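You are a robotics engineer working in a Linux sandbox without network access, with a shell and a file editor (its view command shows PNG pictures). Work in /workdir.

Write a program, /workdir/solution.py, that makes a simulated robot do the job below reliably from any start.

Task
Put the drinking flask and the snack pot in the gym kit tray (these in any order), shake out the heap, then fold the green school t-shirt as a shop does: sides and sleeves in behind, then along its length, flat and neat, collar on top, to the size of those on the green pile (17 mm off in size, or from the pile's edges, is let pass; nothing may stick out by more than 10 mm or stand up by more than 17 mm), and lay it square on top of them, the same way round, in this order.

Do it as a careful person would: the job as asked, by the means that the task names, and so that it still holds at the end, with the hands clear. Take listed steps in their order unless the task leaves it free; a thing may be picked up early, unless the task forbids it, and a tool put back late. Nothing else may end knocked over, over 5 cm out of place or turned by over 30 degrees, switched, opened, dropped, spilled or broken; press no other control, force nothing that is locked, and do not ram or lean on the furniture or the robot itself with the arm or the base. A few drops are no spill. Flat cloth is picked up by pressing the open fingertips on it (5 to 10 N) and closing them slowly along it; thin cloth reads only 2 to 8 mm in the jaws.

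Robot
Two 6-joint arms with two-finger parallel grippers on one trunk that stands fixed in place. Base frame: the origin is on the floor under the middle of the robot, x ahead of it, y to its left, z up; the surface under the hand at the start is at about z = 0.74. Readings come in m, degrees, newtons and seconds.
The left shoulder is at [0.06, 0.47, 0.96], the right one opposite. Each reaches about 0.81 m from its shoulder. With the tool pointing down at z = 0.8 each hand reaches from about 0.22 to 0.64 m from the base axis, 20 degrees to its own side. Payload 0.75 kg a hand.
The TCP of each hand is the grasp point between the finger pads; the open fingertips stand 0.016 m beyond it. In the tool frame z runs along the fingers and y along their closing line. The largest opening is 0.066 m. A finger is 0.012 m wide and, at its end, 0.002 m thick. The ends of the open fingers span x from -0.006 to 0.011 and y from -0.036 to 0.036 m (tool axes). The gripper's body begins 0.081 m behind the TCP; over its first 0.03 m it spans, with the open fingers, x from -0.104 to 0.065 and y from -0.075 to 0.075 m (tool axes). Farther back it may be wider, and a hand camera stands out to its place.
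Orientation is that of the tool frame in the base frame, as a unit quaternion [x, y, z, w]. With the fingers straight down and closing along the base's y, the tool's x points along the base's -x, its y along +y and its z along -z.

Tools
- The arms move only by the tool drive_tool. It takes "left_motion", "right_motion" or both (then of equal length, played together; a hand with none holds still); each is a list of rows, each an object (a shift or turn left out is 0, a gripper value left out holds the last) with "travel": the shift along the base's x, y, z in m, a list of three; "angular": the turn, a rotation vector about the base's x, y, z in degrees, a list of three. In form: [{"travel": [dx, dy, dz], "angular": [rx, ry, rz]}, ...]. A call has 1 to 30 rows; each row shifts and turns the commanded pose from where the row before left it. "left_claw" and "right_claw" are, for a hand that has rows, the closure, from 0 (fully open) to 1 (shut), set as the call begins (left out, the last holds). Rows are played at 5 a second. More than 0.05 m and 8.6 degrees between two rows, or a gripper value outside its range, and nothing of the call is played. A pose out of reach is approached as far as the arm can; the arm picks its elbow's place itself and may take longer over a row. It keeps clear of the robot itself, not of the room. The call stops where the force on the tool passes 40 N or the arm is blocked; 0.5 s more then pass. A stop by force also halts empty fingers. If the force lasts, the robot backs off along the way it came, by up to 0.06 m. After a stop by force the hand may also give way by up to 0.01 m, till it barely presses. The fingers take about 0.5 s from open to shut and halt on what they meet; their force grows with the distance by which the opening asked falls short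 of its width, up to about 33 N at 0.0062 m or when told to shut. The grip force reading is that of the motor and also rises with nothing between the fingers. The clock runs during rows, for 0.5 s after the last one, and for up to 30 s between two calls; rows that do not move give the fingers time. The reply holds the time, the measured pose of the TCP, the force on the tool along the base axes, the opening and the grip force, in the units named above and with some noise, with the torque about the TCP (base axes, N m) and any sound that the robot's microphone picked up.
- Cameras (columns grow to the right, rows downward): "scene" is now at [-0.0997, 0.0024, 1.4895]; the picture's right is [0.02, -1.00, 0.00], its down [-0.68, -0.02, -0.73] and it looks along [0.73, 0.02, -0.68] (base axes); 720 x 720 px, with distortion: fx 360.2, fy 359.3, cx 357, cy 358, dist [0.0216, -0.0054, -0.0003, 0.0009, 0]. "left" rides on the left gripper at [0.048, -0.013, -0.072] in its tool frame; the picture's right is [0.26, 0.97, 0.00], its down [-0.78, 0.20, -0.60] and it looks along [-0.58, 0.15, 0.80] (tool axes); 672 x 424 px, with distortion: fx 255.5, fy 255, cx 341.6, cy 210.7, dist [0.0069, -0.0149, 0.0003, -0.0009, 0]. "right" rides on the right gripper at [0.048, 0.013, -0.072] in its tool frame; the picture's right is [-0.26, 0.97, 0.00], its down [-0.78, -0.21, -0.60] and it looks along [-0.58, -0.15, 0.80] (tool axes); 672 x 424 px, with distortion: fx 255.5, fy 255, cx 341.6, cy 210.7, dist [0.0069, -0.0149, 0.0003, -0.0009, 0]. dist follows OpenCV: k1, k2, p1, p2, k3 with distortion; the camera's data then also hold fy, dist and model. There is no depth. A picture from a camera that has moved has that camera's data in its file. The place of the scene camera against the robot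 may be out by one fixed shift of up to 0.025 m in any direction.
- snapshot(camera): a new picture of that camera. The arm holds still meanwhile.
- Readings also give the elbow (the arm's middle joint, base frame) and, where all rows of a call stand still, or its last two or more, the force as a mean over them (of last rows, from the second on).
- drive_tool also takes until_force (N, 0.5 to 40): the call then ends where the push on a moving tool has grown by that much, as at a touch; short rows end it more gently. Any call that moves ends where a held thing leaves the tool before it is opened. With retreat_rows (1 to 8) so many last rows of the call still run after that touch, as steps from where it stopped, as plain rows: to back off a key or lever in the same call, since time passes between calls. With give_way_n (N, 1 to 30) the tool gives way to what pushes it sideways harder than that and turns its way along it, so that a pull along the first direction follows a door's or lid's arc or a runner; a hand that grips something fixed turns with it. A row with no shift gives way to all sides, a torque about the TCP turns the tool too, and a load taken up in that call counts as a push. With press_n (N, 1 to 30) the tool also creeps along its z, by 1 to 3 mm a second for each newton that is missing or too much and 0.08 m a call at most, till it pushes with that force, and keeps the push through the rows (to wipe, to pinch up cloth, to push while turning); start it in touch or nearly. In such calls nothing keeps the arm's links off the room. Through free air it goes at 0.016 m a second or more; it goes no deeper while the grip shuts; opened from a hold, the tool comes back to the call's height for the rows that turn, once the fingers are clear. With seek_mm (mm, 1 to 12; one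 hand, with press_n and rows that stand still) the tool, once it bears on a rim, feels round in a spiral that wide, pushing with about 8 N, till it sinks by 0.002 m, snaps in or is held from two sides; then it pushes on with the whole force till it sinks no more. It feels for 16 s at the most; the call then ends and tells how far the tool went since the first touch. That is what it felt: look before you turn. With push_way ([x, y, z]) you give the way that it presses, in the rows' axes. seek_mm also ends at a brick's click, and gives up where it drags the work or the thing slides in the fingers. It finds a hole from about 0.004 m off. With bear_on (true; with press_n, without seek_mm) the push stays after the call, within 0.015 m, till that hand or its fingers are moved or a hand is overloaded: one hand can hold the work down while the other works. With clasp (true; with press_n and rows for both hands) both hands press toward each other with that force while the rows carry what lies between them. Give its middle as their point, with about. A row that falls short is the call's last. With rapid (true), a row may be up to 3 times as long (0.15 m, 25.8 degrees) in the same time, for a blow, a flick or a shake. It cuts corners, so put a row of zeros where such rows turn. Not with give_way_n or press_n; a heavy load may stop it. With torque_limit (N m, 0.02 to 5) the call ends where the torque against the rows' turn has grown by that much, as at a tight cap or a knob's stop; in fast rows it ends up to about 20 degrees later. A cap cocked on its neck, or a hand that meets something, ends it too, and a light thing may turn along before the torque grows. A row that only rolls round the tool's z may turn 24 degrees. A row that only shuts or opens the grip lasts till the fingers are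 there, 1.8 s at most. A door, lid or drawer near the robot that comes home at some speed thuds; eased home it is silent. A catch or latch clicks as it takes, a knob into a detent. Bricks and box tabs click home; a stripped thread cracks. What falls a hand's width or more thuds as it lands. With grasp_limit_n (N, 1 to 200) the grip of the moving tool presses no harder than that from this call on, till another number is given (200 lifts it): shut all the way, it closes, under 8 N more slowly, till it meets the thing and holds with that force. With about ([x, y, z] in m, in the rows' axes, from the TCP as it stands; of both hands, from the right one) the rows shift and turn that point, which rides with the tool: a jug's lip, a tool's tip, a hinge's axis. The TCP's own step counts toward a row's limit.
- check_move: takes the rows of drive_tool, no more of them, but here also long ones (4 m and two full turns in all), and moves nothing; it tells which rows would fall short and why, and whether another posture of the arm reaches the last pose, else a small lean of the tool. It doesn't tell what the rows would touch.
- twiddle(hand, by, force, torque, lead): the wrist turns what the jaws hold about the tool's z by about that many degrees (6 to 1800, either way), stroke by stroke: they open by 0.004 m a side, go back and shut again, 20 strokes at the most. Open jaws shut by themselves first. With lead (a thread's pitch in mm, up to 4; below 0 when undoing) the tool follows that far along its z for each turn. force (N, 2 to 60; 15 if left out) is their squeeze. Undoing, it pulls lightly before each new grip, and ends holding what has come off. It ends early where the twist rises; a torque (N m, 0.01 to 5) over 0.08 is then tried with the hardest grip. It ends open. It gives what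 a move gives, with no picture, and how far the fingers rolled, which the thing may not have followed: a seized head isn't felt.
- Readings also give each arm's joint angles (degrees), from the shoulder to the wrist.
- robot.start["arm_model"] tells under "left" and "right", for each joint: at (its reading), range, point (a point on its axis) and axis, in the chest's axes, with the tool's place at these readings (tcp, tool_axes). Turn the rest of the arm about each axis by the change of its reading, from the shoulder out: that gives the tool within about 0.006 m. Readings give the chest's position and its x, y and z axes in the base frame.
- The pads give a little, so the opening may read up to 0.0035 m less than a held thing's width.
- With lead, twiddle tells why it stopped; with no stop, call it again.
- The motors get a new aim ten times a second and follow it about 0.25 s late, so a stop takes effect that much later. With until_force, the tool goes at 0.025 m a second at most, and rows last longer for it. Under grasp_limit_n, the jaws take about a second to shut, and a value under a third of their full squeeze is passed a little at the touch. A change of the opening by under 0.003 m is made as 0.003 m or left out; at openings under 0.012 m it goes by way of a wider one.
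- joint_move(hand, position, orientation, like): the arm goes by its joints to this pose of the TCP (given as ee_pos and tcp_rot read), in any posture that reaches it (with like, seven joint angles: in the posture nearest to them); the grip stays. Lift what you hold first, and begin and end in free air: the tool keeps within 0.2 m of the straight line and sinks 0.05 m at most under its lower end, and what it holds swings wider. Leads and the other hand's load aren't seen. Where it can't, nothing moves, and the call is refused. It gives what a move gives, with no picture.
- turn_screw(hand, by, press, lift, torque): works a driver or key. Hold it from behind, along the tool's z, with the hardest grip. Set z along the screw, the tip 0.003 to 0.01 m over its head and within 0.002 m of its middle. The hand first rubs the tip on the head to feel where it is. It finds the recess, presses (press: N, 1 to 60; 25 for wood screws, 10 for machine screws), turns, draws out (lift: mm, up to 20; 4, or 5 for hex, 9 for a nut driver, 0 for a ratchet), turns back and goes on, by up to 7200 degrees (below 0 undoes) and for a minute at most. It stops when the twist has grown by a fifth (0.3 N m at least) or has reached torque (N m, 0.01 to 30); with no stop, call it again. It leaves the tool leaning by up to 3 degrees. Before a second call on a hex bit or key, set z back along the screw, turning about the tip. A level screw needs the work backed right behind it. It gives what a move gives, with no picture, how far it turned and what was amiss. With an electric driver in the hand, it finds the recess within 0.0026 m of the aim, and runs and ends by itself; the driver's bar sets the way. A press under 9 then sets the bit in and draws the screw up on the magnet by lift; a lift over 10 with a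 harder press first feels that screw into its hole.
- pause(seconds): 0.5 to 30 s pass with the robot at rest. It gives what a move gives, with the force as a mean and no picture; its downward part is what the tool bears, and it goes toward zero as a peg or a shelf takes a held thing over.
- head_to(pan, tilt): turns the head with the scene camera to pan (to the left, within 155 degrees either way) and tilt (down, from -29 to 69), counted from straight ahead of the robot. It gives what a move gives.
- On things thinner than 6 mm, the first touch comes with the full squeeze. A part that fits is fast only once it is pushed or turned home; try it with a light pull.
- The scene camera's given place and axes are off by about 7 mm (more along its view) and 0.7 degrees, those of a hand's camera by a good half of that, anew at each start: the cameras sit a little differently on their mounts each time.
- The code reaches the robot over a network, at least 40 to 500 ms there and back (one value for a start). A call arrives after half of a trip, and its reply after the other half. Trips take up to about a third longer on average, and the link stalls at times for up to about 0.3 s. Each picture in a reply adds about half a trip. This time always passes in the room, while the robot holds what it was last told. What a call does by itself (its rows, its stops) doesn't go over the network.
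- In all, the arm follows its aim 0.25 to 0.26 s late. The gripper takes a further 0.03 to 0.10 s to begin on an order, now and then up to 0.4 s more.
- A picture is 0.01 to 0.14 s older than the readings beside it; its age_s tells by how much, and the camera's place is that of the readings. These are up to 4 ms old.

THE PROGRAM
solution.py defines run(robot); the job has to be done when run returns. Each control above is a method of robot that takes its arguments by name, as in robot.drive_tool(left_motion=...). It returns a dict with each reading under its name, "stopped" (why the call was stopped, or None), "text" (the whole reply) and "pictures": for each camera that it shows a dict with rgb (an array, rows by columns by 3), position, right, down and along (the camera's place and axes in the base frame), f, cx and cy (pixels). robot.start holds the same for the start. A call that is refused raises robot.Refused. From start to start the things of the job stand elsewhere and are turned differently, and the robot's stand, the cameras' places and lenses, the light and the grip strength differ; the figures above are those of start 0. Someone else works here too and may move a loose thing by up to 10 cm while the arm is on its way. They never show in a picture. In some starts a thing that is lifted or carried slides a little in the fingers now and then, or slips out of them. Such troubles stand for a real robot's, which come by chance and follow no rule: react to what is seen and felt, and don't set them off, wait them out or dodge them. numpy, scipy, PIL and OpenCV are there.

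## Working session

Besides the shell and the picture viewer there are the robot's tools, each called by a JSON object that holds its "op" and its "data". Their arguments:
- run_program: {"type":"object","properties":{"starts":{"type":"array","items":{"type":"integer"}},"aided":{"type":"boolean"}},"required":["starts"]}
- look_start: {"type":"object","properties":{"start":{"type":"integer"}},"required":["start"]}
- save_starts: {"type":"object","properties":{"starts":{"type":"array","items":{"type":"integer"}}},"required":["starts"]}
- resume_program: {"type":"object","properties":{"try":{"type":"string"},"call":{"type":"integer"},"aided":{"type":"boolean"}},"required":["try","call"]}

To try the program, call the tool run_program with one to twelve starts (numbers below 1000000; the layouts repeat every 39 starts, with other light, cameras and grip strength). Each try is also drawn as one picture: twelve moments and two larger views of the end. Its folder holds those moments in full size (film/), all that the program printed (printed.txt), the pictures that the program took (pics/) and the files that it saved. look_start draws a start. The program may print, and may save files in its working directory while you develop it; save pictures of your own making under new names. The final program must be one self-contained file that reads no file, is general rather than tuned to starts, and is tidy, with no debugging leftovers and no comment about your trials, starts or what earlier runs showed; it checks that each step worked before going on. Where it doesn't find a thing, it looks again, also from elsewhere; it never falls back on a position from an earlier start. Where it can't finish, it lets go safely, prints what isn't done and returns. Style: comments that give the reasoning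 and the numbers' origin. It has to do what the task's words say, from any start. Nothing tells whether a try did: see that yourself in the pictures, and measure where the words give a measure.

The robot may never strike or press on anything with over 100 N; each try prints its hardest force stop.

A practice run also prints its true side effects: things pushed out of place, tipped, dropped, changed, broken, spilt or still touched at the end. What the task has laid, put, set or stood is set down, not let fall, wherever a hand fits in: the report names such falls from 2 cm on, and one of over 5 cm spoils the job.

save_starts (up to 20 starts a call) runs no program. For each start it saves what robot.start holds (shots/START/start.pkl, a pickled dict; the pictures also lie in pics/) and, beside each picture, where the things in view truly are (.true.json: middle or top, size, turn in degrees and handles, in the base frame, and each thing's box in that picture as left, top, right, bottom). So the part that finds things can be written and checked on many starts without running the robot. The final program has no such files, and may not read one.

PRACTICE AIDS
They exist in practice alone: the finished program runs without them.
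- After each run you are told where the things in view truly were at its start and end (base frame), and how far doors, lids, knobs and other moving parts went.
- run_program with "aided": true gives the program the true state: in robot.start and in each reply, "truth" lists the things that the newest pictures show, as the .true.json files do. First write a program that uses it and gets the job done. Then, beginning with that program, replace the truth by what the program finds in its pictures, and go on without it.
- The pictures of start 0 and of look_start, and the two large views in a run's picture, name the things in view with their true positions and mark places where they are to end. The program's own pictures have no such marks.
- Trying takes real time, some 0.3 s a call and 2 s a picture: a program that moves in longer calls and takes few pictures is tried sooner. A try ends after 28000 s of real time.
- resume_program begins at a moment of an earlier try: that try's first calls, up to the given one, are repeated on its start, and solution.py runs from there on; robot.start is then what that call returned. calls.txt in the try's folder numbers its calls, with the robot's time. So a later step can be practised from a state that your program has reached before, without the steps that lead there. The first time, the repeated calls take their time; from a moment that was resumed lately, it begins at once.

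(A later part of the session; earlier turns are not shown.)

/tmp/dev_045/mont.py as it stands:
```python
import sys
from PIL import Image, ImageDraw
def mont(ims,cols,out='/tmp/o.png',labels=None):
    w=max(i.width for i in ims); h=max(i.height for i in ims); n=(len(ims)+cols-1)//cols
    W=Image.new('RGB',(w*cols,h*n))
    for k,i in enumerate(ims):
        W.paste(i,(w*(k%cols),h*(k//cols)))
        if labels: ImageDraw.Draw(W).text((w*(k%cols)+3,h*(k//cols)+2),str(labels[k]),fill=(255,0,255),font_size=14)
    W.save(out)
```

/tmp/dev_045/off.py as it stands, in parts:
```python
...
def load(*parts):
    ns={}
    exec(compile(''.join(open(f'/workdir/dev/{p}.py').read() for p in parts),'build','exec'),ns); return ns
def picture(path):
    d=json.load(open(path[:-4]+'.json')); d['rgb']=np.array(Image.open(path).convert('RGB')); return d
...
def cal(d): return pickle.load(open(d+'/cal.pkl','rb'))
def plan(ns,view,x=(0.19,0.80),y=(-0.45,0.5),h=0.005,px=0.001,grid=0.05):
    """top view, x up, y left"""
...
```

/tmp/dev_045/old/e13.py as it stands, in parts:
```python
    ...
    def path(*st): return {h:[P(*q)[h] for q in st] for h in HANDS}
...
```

View /tmp/p.png

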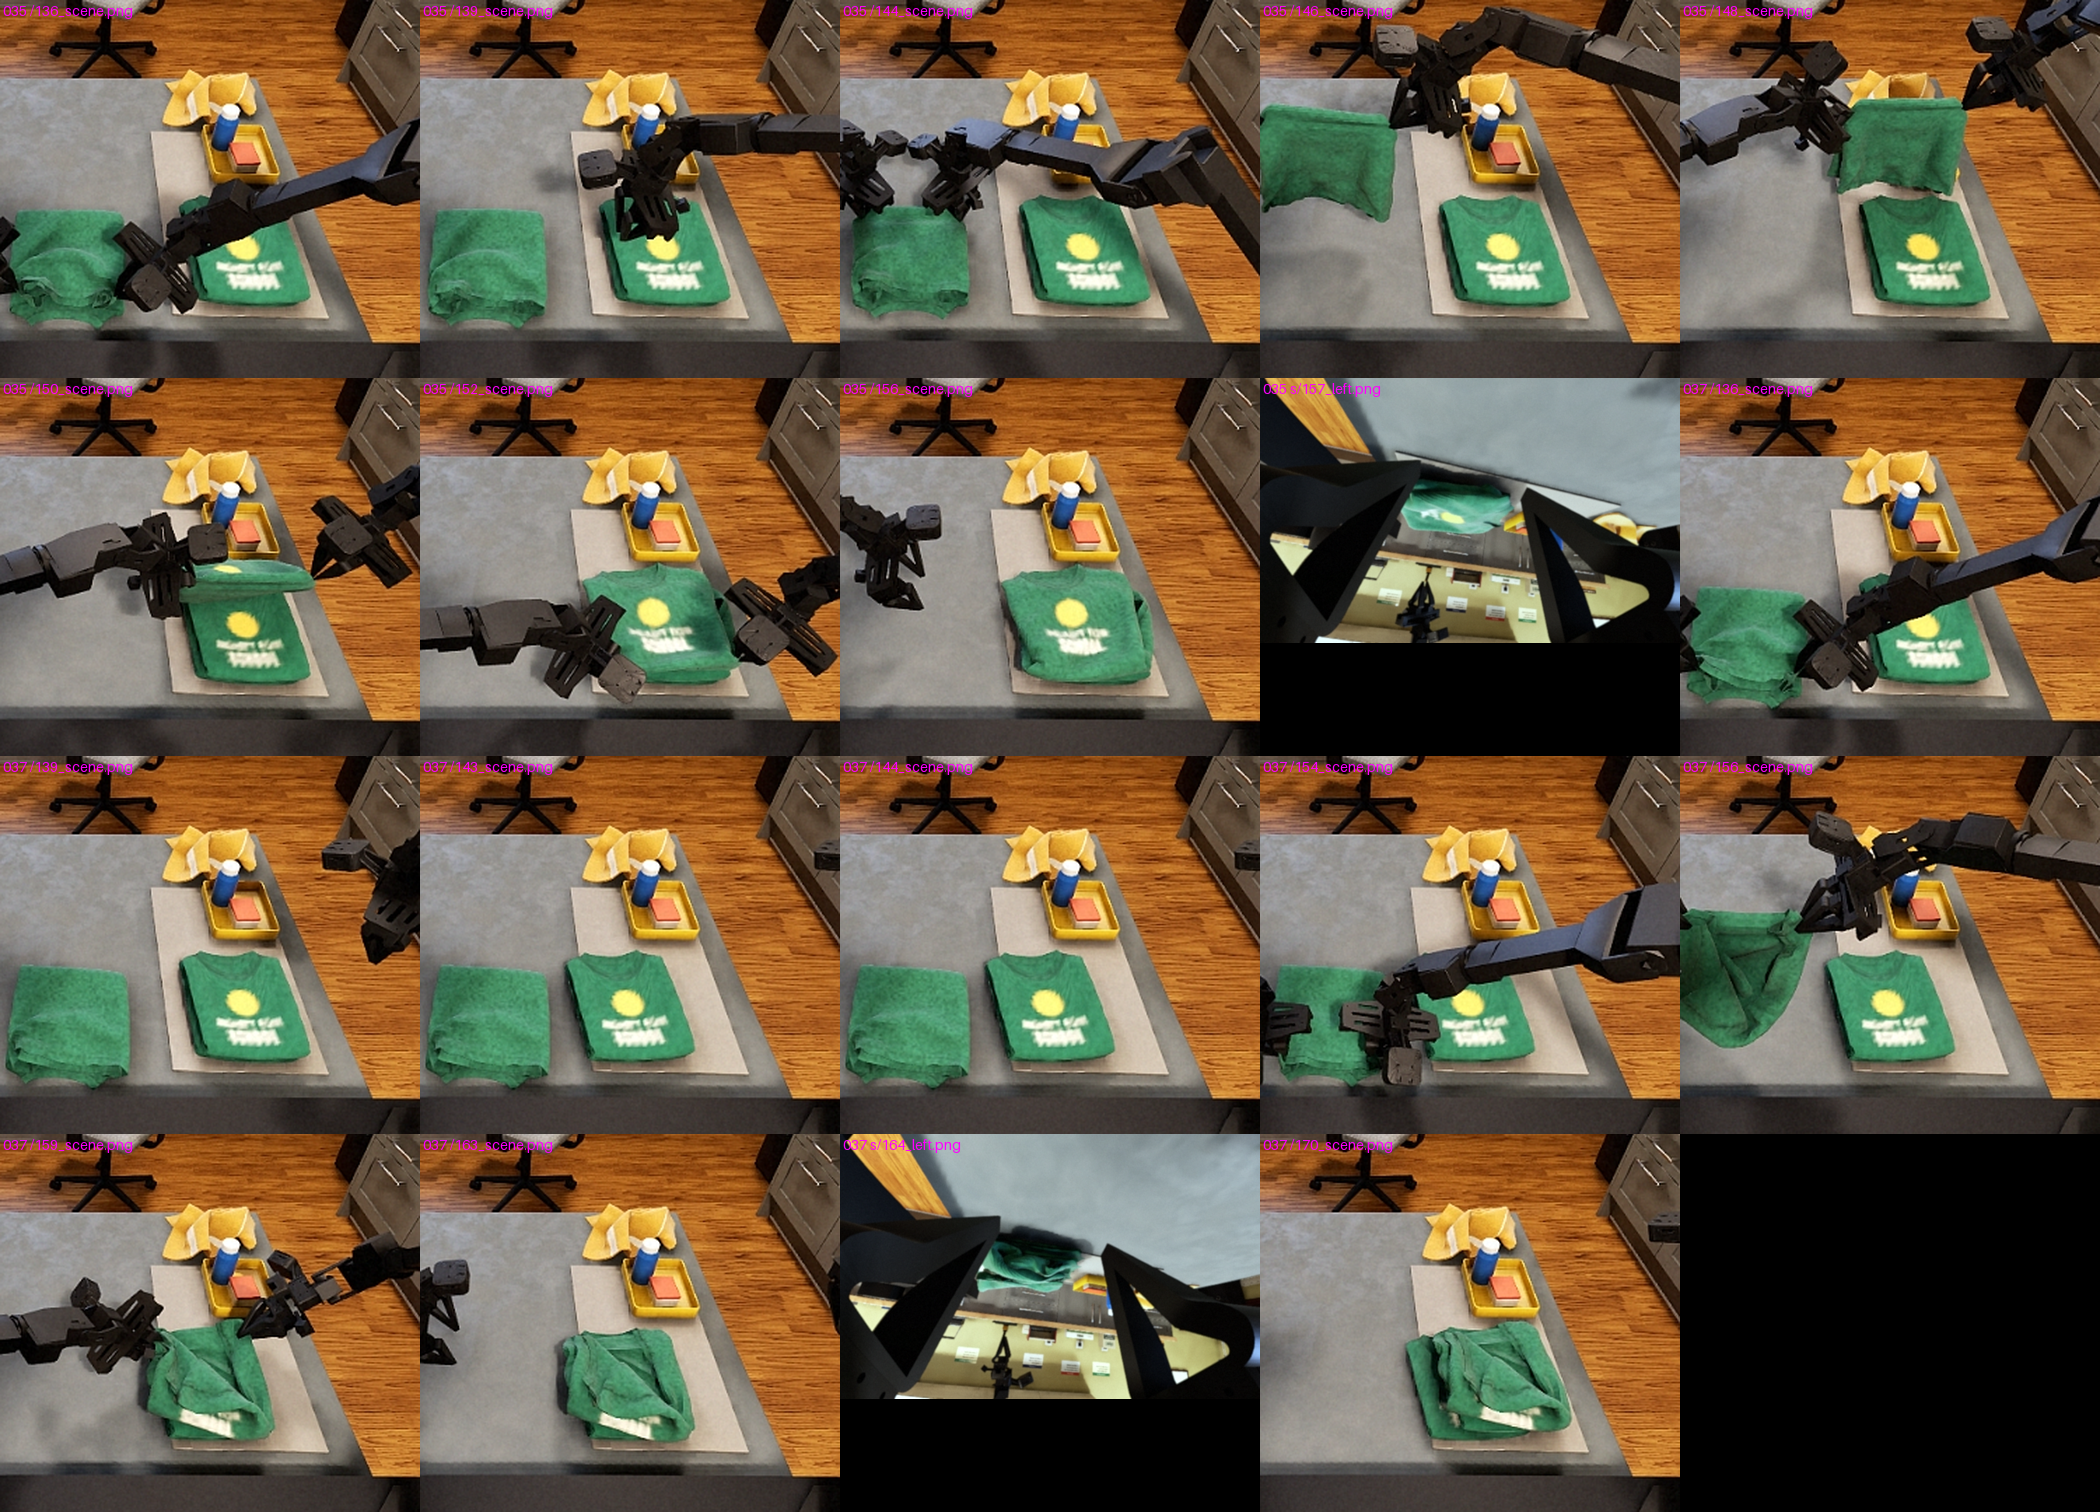

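```bash
cd /workdir/runs; ls | tr '\n' ' '; echo; for r in 022 023 024 025 026 027 028 029 030 031 032 033 034 035 036 038 041; do for d in ${r}_*; do echo "== $d"; grep -A3 "^def lay_on_pile\|^def fold_length\|^def fold_onto\|^def onto" $d/solution.py | grep -v '^--' | cut -c1-170 | grep '"""\|^def\|^    [a-zA-Z ,.]*\."""'; break; done; done
```

```text
003_start0 004_start0 004_start1 004_start3 005_start0 005_start1 005_start10 005_start11 005_start16 005_start3 005_start4 005_start5 005_start6 005_start7 005_start8 005_start9 006_start0 006_start11 006_start2 006_start4 006_start5 006_start8 007_start12 007_start13 007_start14 007_start15 007_start17 007_start18 007_start19 007_start20 007_start21 007_start22 007_start33 007_start35 008_start39 008_start40 008_start42 008_start43 008_start51 008_start53 008_start58 008_start74 009_start40 010_start39 011_start0 012_start39 012_start40 012_start42 012_start43 012_start58 012_start74 013_start40 014_start40 015_start40 015_start43 016_start43 017_start43 018_start43 019_start43 020_start43 021_start43 022_start43 023_start43 024_start44 024_start46 027_start44 027_start46 028_start43 028_start46 029_start46 030_start46 031_start46 032_start46 033_start46 034_start46 035_start46 036_start46 037_start46 038_start46 039_start46 040_start46 041_start46 042_start46 043_start46 044_start17 044_start43 045_start12 045_start17 045_start40 045_start42 045_start58 046_start10 046_start17 046_start2 046_start37 046_start40 046_start42 046_start58 046_start6 
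== 022_start43
== 023_start43
== 024_start44
def fold_length(bench):
    """The hem goes over onto the shoulders, so the sleeves stay flat where they lie."""
def lay_on_pile(bench):
    """Lifted by its open end, the packet hangs with its flaps locked in. Its crease is set on the
    pile's near edge and the collar laid down away from the robot, which turns it face up."""
== 025_*
== 026_*
== 027_start44
def fold_length(bench):
    """The hem goes over onto the shoulders, so the sleeves stay flat where they lie."""
def lay_on_pile(bench):
    """Lifted by its open end, the packet hangs with its flaps locked in. Its crease is set on the
    pile's near edge and the collar laid down away from the robot, which turns it face up."""
== 028_start43
def fold_length(bench, cloth, pose):
    """The hem goes over onto the shoulders, so the sleeves stay flat where they lie."""
def lay_on_pile(bench):
    """Lifted by its open end, the packet hangs with its flaps locked in. Its crease is set on the
    pile's near edge and the collar laid down away from the robot, which turns it face up."""
== 029_start46
def fold_length(bench, cloth, pose):
    """The hem goes over onto the shoulders, so the sleeves stay flat where they lie."""
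def lay_on_pile(bench):
    """Lifted by its open end, the packet hangs with its flaps locked in. Its crease is set on the
    pile's near edge and the collar laid down away from the robot, which turns it face up."""
== 030_start46
def fold_length(bench, cloth, pose):
    """The hem goes over onto the shoulders, so the sleeves stay flat where they lie."""
def lay_on_pile(bench):
    """Lifted by its open end, the packet hangs with its flaps locked in. Its crease is set on the
    pile's near edge and the collar laid down away from the robot, which turns it face up."""
== 031_start46
def fold_length(bench, cloth, pose):
    """The hem goes over onto the shoulders, so the sleeves stay flat where they lie."""
def lay_on_pile(bench):
    """Lifted by its open end, the packet hangs with its flaps locked in. Its crease is set on the
    pile's near edge and the collar laid down away from the robot, which turns it face up."""
== 032_start46
def fold_length(bench, cloth, pose):
    """The hem goes over onto the shoulders, so the sleeves stay flat where they lie."""
def lay_on_pile(bench):
    """Lifted by its open end, the packet hangs with its flaps locked in. Its crease is set on the
    pile's near edge and the collar laid down away from the robot, which turns it face up."""
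== 033_start46
def fold_length(bench, cloth, pose):
    """The hem goes over onto the shoulders, so the sleeves stay flat where they lie."""
def lay_on_pile(bench):
    """Lifted by its open end, the packet hangs with its flaps locked in. Its crease is set on the
    pile's near edge and the collar laid down away from the robot, which turns it face up."""
== 034_start46
def fold_length(bench, cloth, pose):
    """The hem goes over onto the shoulders, so the sleeves stay flat where they lie."""
def lay_on_pile(bench):
    """Lifted by its open end, the packet hangs with its flaps locked in. Its crease is set on the
    pile's near edge and the collar laid down away from the robot, which turns it face up."""
def lay_on_pile(bench, hand="right"):
== 035_start46
def fold_length(bench, cloth, pose):
    """The hem goes over onto the shoulders, so the sleeves stay flat where they lie."""
def lay_on_pile(bench):
    """Lifted by the corners of its crease, the packet hangs flat. Its collar is set down beyond the
    pile's far edge and the crease drawn to the near one, which turns it face up and smooths it."""
== 036_start46
def fold_length(bench, cloth, pose):
    """The hem goes over onto the shoulders, so the sleeves stay flat where they lie."""
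def lay_on_pile(bench):
    """Lifted by its open end, the packet hangs with its flaps locked in. Its crease is set on the
    pile's near edge and the collar laid down away from the robot, which turns it face up."""
== 038_start46
def fold_length(bench, cloth, pose):
    """The hem goes over onto the shoulders, so the sleeves stay flat where they lie."""
def lay_on_pile(bench):
    """Lifted by its open end, the packet hangs with its flaps locked in. Its crease is set on the
    pile's near edge and the collar laid down away from the robot, which turns it face up."""
== 041_start46
def fold_length(bench, cloth, pose):
    """The hem goes over onto the shoulders, so the sleeves stay flat where they lie."""
def lay_on_pile(bench):
    """Lifted by its open end, the packet hangs with its flaps locked in. Its crease is set on the
    pile's near edge and the collar laid down away from the robot, which turns it face up."""grep: 025_*/solution.py: No such file or directory
grep: 026_*/solution.py: No such file or directory
```

```bash
cd /tmp/t; cat > oldends.py <<'E'
import sys,re,glob; sys.path.insert(0,'/workdir/dev')
from off import *
ns=load('motion','camera')
ims=[];T=[]
for r in ('028','029','032','033','034','035','038','039','040','043'):
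    d=f'/workdir/runs/{r}_start46'
    fix=cal('/workdir/runs/028_start46')[0]; P=pickle.load(open(d+'/pics.pkl','rb'))
    p=[p for p in P if 'scene' in p['file']][-1]
    v=ns['View'](picture(f"{d}/pics/{p['file']}"),fix)
    im,dr,to=plan(ns,v,x=(0.2,0.52),y=(-0.44,-0.12),px=0.0008,h=0.07)
    for q in p['truth'] or []:
        if q['name']=='folded green t-shirt' and q['centre'][2]>0.77:
            a=np.radians(q['yaw']+90); R=np.array([[np.cos(a),np.sin(a)],[-np.sin(a),np.cos(a)]])
            dr.polygon([to(c) for c in np.array([(1,1),(1,-1),(-1,-1),(-1,1)])*(0.1145,0.0945)@R+q['centre'][:2]],outline=(255,0,255))
        if q['name']=='green school t-shirt':
            dr.polygon([to(c) for c in q['corners']],outline=(255,255,0)); tz=q['top_z']
    ims.append(im); T.append(f'{r} {tz}')
mont(ims,5,'/tmp/p.png',T)
E
python3 oldends.py
```

```text
(no output)
```

View /tmp/p.png

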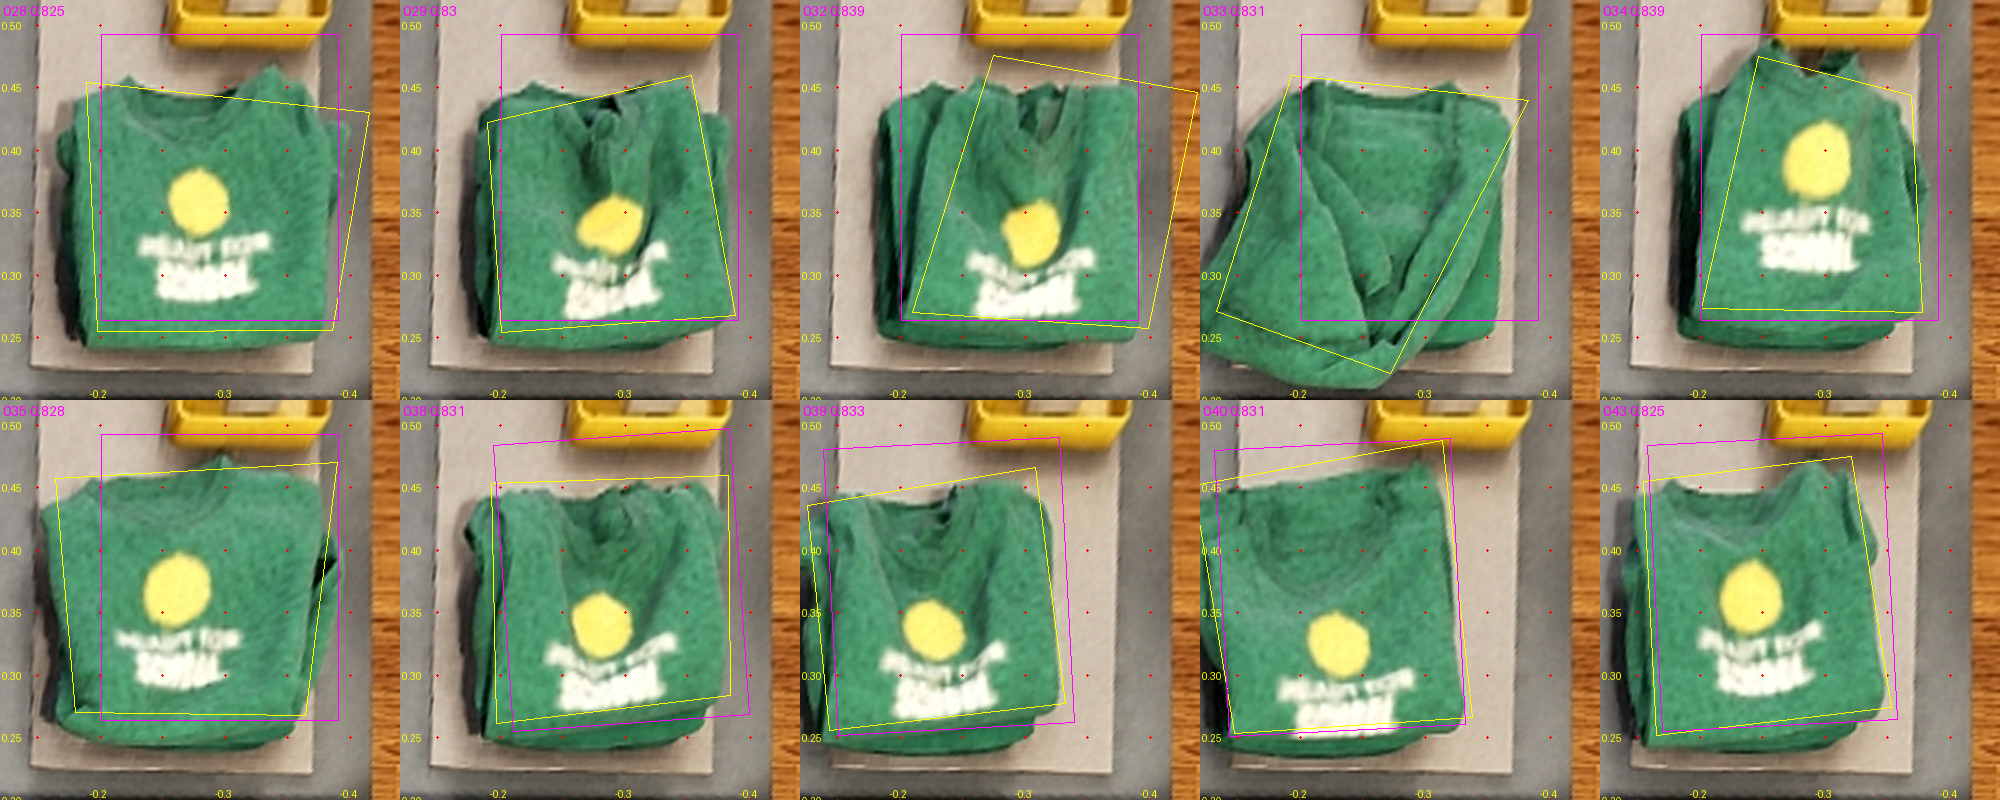

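```bash
cd /workdir/runs; for r in 017 018 019 020 021 022 023; do echo "=========== $r"; awk '/development only/{f=1} f' ${r}_start43/solution.py | sed -n '/^def resumed/,$p' | sed -n '/^def [a-z_]*(/,$p' | awk 'NR>18' | cut -c1-200 | head -48; done 2>/dev/null | head -230
```

```text
=========== 017
PACKET_WIDE, PACKET_LONG = 0.182, 0.220
TOP_EDGE = np.array([[0.352, 0.195], [0.352 - 0.027, 0.195 - 0.0135]])
def other(hand): return "left" if hand=="right" else "right"
def xy(b,h): return b.tip(h)[:2]

def print_faces_robot(bench):
    view=bench.look()
    left, right = bench.tip("left"), bench.tip("right")
    share, drop = np.meshgrid(np.linspace(0.2, 0.8, 50), np.linspace(0.0, 0.25, 70))
    sheet = right + (left - right) * share[..., None] - UP * drop[..., None]
    yellow = view.sample(likeness(view, bench.balance, (35, 85), 0.3, 20), sheet) > 0.5
    log('sun cells', yellow.sum())
    return yellow.sum() > 25

def must(b,grips,opening=0.036,**k):
    """grips: hand: (edge point, inward unit, yaw)"""
    for attempt in range(3):
        got=pinch(b,{h:(p+d*(0.016+0.006*attempt),yaw) for h,(p,d,yaw) in grips.items()},opening=opening+0.005*attempt,pressed=attempt>0,**k)
        grips={h:p for h,p in grips.items() if h not in got}
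        if not grips: return
        log('MISSED',list(grips)); let_go(b,list(grips),0.04)
    raise Trouble('missed')

def plain(c,p):
    d=c.inwards(p); return p,d,bearing(d)

def clear(b,hands=HANDS,opening=0.036):
    let_go(b,hands,opening)
    b.go({h:[(b.aim[h][0]+UP*0.07,None),aloft(h,np.array([0.33,0.34*SIDE[h]+0.02]),0.15)] for h in hands})

def to_diagonal(b,see):
    c=see(0.012)
    C,A=c.corners(0.03); C=np.array([p for p in C if c.inwards(p)[0]>-0.6 and pinch_turn('left',*c.grip_at(p))])
    if not len(C): C=c.outline[[np.argmax(c.outline[:,1])]]
    tip=C[np.argmax(np.linalg.norm(C-c.middle,axis=1))]
    for k in range(2):
        log('ONE',np.round(tip,3))
        must(b,{'left':plain(c,tip)},0.042); draw_out(b)
        c=see(); here=xy(b,'left')
        tip=c.outline[np.argmax(np.linalg.norm(c.outline-here,axis=1))]; L=np.linalg.norm(tip-here); log('strip',round(L,3))
        if L>0.39 and holding(b,['left']): break
        if k==1: raise Trouble('strip')
        let_go(b,['left'])
    must(b,{'right':plain(c,tip)},0.042)
    for k in range(4):
        stop=lay_by_ends(b); log('ENDS',stop)
        if stop or len(holding(b))<2: raise Trouble('lost')
        c=see(); pose,misfit=c.pose_beyond(xy(b,'left'),xy(b,'right')); log('found',round(misfit,4),np.round(pose,3))
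=========== 018
PACKET_WIDE, PACKET_LONG = 0.182, 0.220
TOP_EDGE = np.array([[0.352, 0.195], [0.352 - 0.027, 0.195 - 0.0135]])
def other(hand): return "left" if hand=="right" else "right"
def xy(b,h): return b.tip(h)[:2]

def print_faces_robot(bench):
    view=bench.look()
    left, right = bench.tip("left"), bench.tip("right")
    share, drop = np.meshgrid(np.linspace(0.2, 0.8, 50), np.linspace(0.0, 0.25, 70))
    sheet = right + (left - right) * share[..., None] - UP * drop[..., None]
    yellow = view.sample(likeness(view, bench.balance, (35, 85), 0.3, 20), sheet) > 0.5
    log('sun cells', yellow.sum())
    return yellow.sum() > 25

def must(b,grips,opening=0.036,**k):
    """grips: hand: (edge point, inward unit, yaw)"""
    for attempt in range(3):
        got=pinch(b,{h:(p+d*(0.016+0.006*attempt),yaw) for h,(p,d,yaw) in grips.items()},opening=opening+0.005*attempt,pressed=attempt>0,**k)
        grips={h:p for h,p in grips.items() if h not in got}
        if not grips: return
        log('MISSED',list(grips)); let_go(b,list(grips),0.04)
    raise Trouble('missed')

def plain(c,p):
    d=c.inwards(p); return p,d,bearing(d)

def clear(b,hands=HANDS,opening=0.036):
    let_go(b,hands,opening)
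    b.go({h:[(b.aim[h][0]+UP*0.07,None),aloft(h,np.array([0.33,0.34*SIDE[h]+0.02]),0.15)] for h in hands})


LINE = PACKET_WIDE/2
def holding_at(h,p,height,yaw):
    tip,turn=aloft(h,np.asarray(p,float),height)
    return tip,tool(yaw,np.degrees(np.arccos(-turn.apply(UP)[2])),outwards(h,p))

def lay_by_line(b,near=0.27,hem=-0.085,shakes=1):
    wide=np.linalg.norm(xy(b,'left')-xy(b,'right'))+0.012; log('span',round(wide,3))
    line=bearing(xy(b,'left')-xy(b,'right'))
    ys={'right':hem,'left':hem+wide}
    yaw={h:outwards(h,(0.45,ys[h]))+np.clip(wrap(yaw_of(b.wish[h])+90-line-outwards(h,(0.45,ys[h]))),-100,100) for h in HANDS}; log('yaws',yaw)
    def P(*st): return {h:[holding_at(h,(x,ys[h]),z,yaw[h]) for x,z in st] for h in HANDS}
    up=P((0.42,0.46))
    b.go({h:[(b.aim[h][0]+UP*0.1,None)]+up[h] for h in HANDS})
    stop=shake(b,HANDS,shakes)
    if stop or len(holding(b))<2: raise Trouble('lost')
    faces=print_faces_robot(b)
    paths=P((0.61,0.42),(0.59,0.32),(0.51,0.18),(0.40,0.08),(near,0.01))
=========== 019
PACKET_WIDE, PACKET_LONG = 0.182, 0.220
TOP_EDGE = np.array([[0.352, 0.195], [0.352 - 0.027, 0.195 - 0.0135]])
def other(hand): return "left" if hand=="right" else "right"
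def xy(b,h): return b.tip(h)[:2]

def print_faces_robot(bench):
    view=bench.look()
    left, right = bench.tip("left"), bench.tip("right")
    share, drop = np.meshgrid(np.linspace(0.2, 0.8, 50), np.linspace(0.0, 0.25, 70))
    sheet = right + (left - right) * share[..., None] - UP * drop[..., None]
    yellow = view.sample(likeness(view, bench.balance, (35, 85), 0.3, 20), sheet) > 0.5
    log('sun cells', yellow.sum())
    return yellow.sum() > 25

def must(b,grips,opening=0.036,**k):
    """grips: hand: (edge point, inward unit, yaw)"""
    for attempt in range(3):
        got=pinch(b,{h:(p+d*(0.016+0.006*attempt),yaw) for h,(p,d,yaw) in grips.items()},opening=opening+0.005*attempt,pressed=attempt>0,**k)
        grips={h:p for h,p in grips.items() if h not in got}
        if not grips: return
        log('MISSED',list(grips)); let_go(b,list(grips),0.04)
    raise Trouble('missed')

def plain(c,p):
    d=c.inwards(p); return p,d,bearing(d)

def clear(b,hands=HANDS,opening=0.036):
    let_go(b,hands,opening)
    b.go({h:[(b.aim[h][0]+UP*0.07,None),aloft(h,np.array([0.33,0.34*SIDE[h]+0.02]),0.15)] for h in hands})


LINE = PACKET_WIDE/2
def holding_at(h,p,height,yaw):
    tip,turn=aloft(h,np.asarray(p,float),height)
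    return tip,tool(yaw,np.degrees(np.arccos(-turn.apply(UP)[2])),outwards(h,p))

def lay_by_line(b,near=0.27,hem=-0.085,shakes=1):
    wide=np.linalg.norm(xy(b,'left')-xy(b,'right'))+0.012; log('span',round(wide,3))
    line=bearing(xy(b,'left')-xy(b,'right'))
    ys={'right':hem,'left':hem+wide}
    yaw={h:outwards(h,(0.45,ys[h]))+np.clip(wrap(yaw_of(b.wish[h])+90-line-outwards(h,(0.45,ys[h]))),-100,100) for h in HANDS}; log('yaws',yaw)
    def P(*st): return {h:[holding_at(h,(x,ys[h]),z,yaw[h]) for x,z in st] for h in HANDS}
    up=P((0.42,0.46))
    b.go({h:[(b.aim[h][0]+UP*0.1,None)]+up[h] for h in HANDS})
    stop=shake(b,HANDS,shakes)
    if stop or len(holding(b))<2: raise Trouble('lost')
    faces=print_faces_robot(b)
    paths=P((0.61,0.42),(0.59,0.32),(0.51,0.18),(0.40,0.08),(near,0.01))
=========== 020
PACKET_WIDE, PACKET_LONG = 0.182, 0.220
TOP_EDGE = np.array([[0.352, 0.195], [0.352 - 0.027, 0.195 - 0.0135]])
def other(hand): return "left" if hand=="right" else "right"
def xy(b,h): return b.tip(h)[:2]

def print_faces_robot(bench):
    view=bench.look()
    left, right = bench.tip("left"), bench.tip("right")
    share, drop = np.meshgrid(np.linspace(0.2, 0.8, 50), np.linspace(0.0, 0.25, 70))
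    sheet = right + (left - right) * share[..., None] - UP * drop[..., None]
    yellow = view.sample(likeness(view, bench.balance, (35, 85), 0.3, 20), sheet) > 0.5
    log('sun cells', yellow.sum())
    return yellow.sum() > 25

def must(b,grips,opening=0.036,**k):
    """grips: hand: (edge point, inward unit, yaw)"""
    for attempt in range(3):
        got=pinch(b,{h:(p+d*(0.016+0.006*attempt),yaw) for h,(p,d,yaw) in grips.items()},opening=opening+0.005*attempt,pressed=attempt>0,**k)
        grips={h:p for h,p in grips.items() if h not in got}
        if not grips: return
        log('MISSED',list(grips)); let_go(b,list(grips),0.04)
    raise Trouble('missed')

def plain(c,p):
    d=c.inwards(p); return p,d,bearing(d)

def clear(b,hands=HANDS,opening=0.036):
    let_go(b,hands,opening)
    b.go({h:[(b.aim[h][0]+UP*0.07,None),aloft(h,np.array([0.33,0.34*SIDE[h]+0.02]),0.15)] for h in hands})


LINE = PACKET_WIDE/2
def holding_at(h,p,height,yaw):
    tip,turn=aloft(h,np.asarray(p,float),height)
    return tip,tool(yaw,np.degrees(np.arccos(-turn.apply(UP)[2])),outwards(h,p))

def lay_by_line(b,near=0.27,hem=-0.085,shakes=1):
    wide=np.linalg.norm(xy(b,'left')-xy(b,'right'))+0.012; log('span',round(wide,3))
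    line=bearing(xy(b,'left')-xy(b,'right'))
    ys={'right':hem,'left':hem+wide}
    yaw={h:outwards(h,(0.45,ys[h]))+np.clip(wrap(yaw_of(b.wish[h])+90-line-outwards(h,(0.45,ys[h]))),-100,100) for h in HANDS}; log('yaws',yaw)
    def P(*st): return {h:[holding_at(h,(x,ys[h]),z,yaw[h]) for x,z in st] for h in HANDS}
    up=P((0.42,0.46))
    b.go({h:[(b.aim[h][0]+UP*0.1,None)]+up[h] for h in HANDS})
    stop=shake(b,HANDS,shakes)
    if stop or len(holding(b))<2: raise Trouble('lost')
    faces=print_faces_robot(b)
    paths=P((0.61,0.42),(0.59,0.32),(0.51,0.18),(0.40,0.08),(near,0.01))
=========== 021
PACKET_WIDE, PACKET_LONG = 0.182, 0.220
TOP_EDGE = np.array([[0.352, 0.195], [0.352 - 0.027, 0.195 - 0.0135]])
def other(hand): return "left" if hand=="right" else "right"
def xy(b,h): return b.tip(h)[:2]

def print_faces_robot(bench):
    view=bench.look()
    left, right = bench.tip("left"), bench.tip("right")
    share, drop = np.meshgrid(np.linspace(0.2, 0.8, 50), np.linspace(0.0, 0.25, 70))
    sheet = right + (left - right) * share[..., None] - UP * drop[..., None]
    yellow = view.sample(likeness(view, bench.balance, (35, 85), 0.3, 20), sheet) > 0.5
    log('sun cells', yellow.sum())
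    return yellow.sum() > 25

def must(b,grips,opening=0.036,**k):
    """grips: hand: (edge point, inward unit, yaw)"""
    for attempt in range(3):
        got=pinch(b,{h:(p+d*(0.016+0.006*attempt),yaw) for h,(p,d,yaw) in grips.items()},opening=opening+0.005*attempt,pressed=attempt>0,**k)
        grips={h:p for h,p in grips.items() if h not in got}
        if not grips: return
        log('MISSED',list(grips)); let_go(b,list(grips),0.04)
    raise Trouble('missed')

def plain(c,p):
    d=c.inwards(p); return p,d,bearing(d)

def clear(b,hands=HANDS,opening=0.036):
    let_go(b,hands,opening)
    b.go({h:[(b.aim[h][0]+UP*0.07,None),aloft(h,np.array([0.33,0.34*SIDE[h]+0.02]),0.15)] for h in hands})


LINE = PACKET_WIDE/2
def holding_at(h,p,height,yaw):
```

```bash
cd /workdir/runs; python3 -c "
from PIL import Image
import sys,glob; sys.path.insert(0,'/workdir/dev')
from off import *
ims=[];T=[]
for r in ('018','019','020','021','022','023'):
    F=sorted(glob.glob(f'{r}_start43/pics/*scene.png'))[-6:]
    F=F+[F[-1]]*(6-len(F))
    for f in F:
        im=Image.open(f).convert('RGB').crop((230,230,600,520)).resize((340,266),Image.LANCZOS)
        ims.append(im);T.append(r+' '+f[-14:])
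mont(ims,6,'/tmp/p.png',T)
"
```

```text
(no output)
```

View /tmp/p.png

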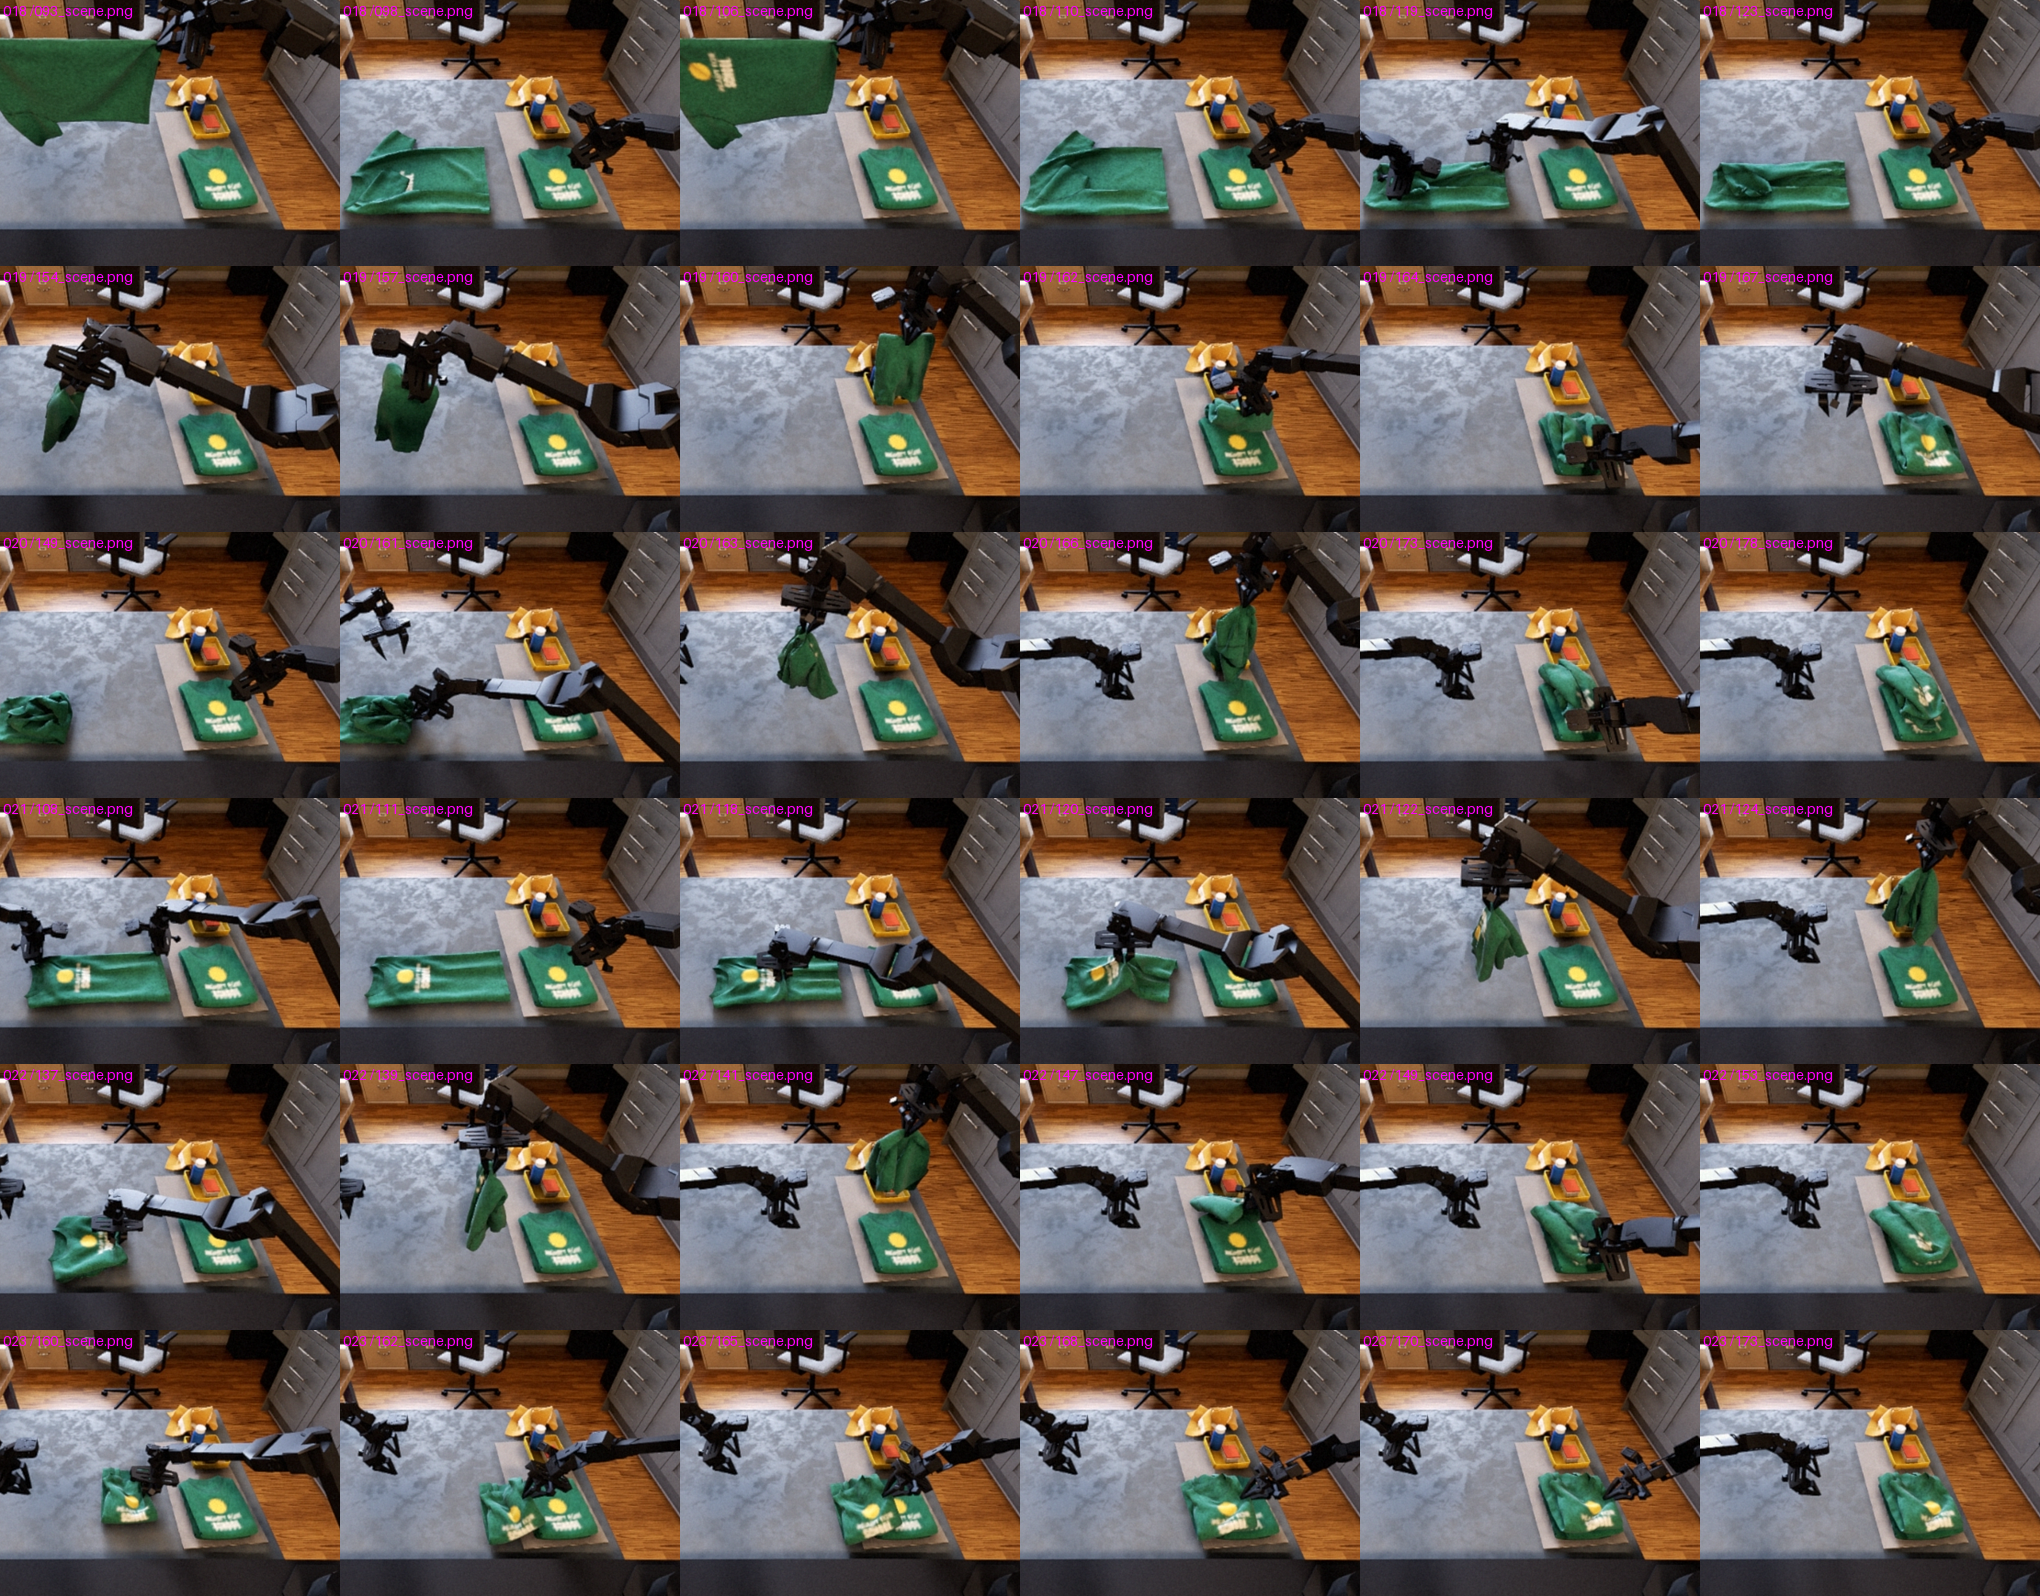

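```bash
cd /workdir/runs; sed -n '/^def lay_on_pile/,/^# ---/p' 028_start46/solution.py | cut -c1-170 | head -60; python3 -c "
from PIL import Image
import sys,glob; sys.path.insert(0,'/workdir/dev')
from off import *
ims=[];T=[]
for r,n in (('028',5),('029',7),('032',5),('033',5)):
    F=sorted(glob.glob(f'{r}_start46/pics/*scene.png'))[-n:][:5]
    F=F+[F[-1]]*(5-len(F))
    for f in F:
        im=Image.open(f).convert('RGB').crop((260,250,560,520)).resize((400,360),Image.LANCZOS)
        ims.append(im);T.append(r+' '+f[-14:])
mont(ims,5,'/tmp/p.png',T)
"
```

```text
def lay_on_pile(bench):
    """Lifted by its open end, the packet hangs with its flaps locked in. Its crease is set on the
    pile's near edge and the collar laid down away from the robot, which turns it face up."""
    pose, length = take_packet(bench)
    hanging, half = length - HELD_FROM_END, bench.span() / 2
    start = np.r_[(bench.spot("left") + bench.spot("right")) / 2, pose[2]]

    def hands_at(frame, ahead, height, roll, lean):
        spots = {hand: on_shirt(frame, (ahead, half * SIDE[hand])) for hand in HANDS}
        # The left arm is nearly at its full length over the pile, and must point the way it reaches.
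        towards = {"right": None, "left": outwards("left", spots["left"]) if frame is not start else None}
        return {hand: (at(spots[hand], height), side_turn(hand, frame[2], roll, lean, towards[hand])) for hand in HANDS}

    def follow(steps, speed):
        carry(bench, {hand: [step[hand] for step in steps] for hand in HANDS}, speed=speed)

    over = PILE_TALL + BOARD + hanging + 0.045
    follow([hands_at(start, 0.01, 0.06, 25, 30), hands_at(start, 0.07, 0.14, 60, 45), hands_at(start, 0.07, over, 90, 50)], 0.13)
    seen, fit = locate(bench.look(), bench.balance, "pile", bench.pile, 0.13)
    if fit > FOUND and np.linalg.norm(seen[:2] - bench.pile[:2]) > 0.012:
        bench.pile = seen
    crease = np.r_[on_shirt(bench.pile, (-length / 2, 0)), bench.pile[2]]

    def arc(frame, angle, slack=0.0, lean=58):
        ahead, rise = way(angle) * (hanging - 0.01 - slack)
        return hands_at(frame, 0.01 + ahead, PILE_TALL + BOARD + 0.01 + rise, 180 - angle, lean)

    # Where the left hand falls short, the packet is laid a little askew and let go a little higher.
    for ease in np.arange(0, 5, 0.1):
        askew, angle = crease + (0, 0.004 * min(ease, 1), 3 * ease), 8 + 8 * min(ease, 1)
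        leans = [lean for lean in range(52, 68) if reachable("left", *arc(askew, angle, 0, lean)["left"])]
        if leans:
            break
    else:
        raise Trouble("the pile is out of the left hand's reach")
    log('EASE', round(ease, 1), leans, 'pile', np.round(bench.pile, 3), 'half', round(half, 3))  #dbg
    follow([hands_at(askew, 0.01, over, 90, 55)], 0.14)
    bench.look()  #dbg
    follow([arc(askew, 90, 0.012), arc(askew, 65, 0.012), arc(askew, 40, 0.010)], 0.1)
    bench.look()  #dbg
    follow([arc(askew, angle + 8, 0.005, leans[-1]), arc(askew, angle, 0, leans[-1])], 0.07)
    bench.look(); bench.picture("left"); bench.picture("right")  #dbg
    for hand in HANDS:
        if hand == "right":
            carry(bench, {hand: [arc(crease, 8)[hand]]}, speed=0.04)
        let_go(bench, [hand], 0.028)
        back = bench.aim[hand][0] - bench.turn(hand).apply(UP) * (0.06, 0.06, 0.04)
        bench.go({hand: [(back, None), (back + UP * 0.05, None)]}, speed=0.12)
        bench.look()  #dbg
    bench.go({"left": [(at((0.38, -0.02), 0.12), tool(-90, 35))], "right": [(PARK["right"] + (0, -0.13, 0), tool(0))]}, claw=0)
    bench.look(); bench.picture("left")  #dbg


# ----------------------------------------------------------------------------------------------
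```

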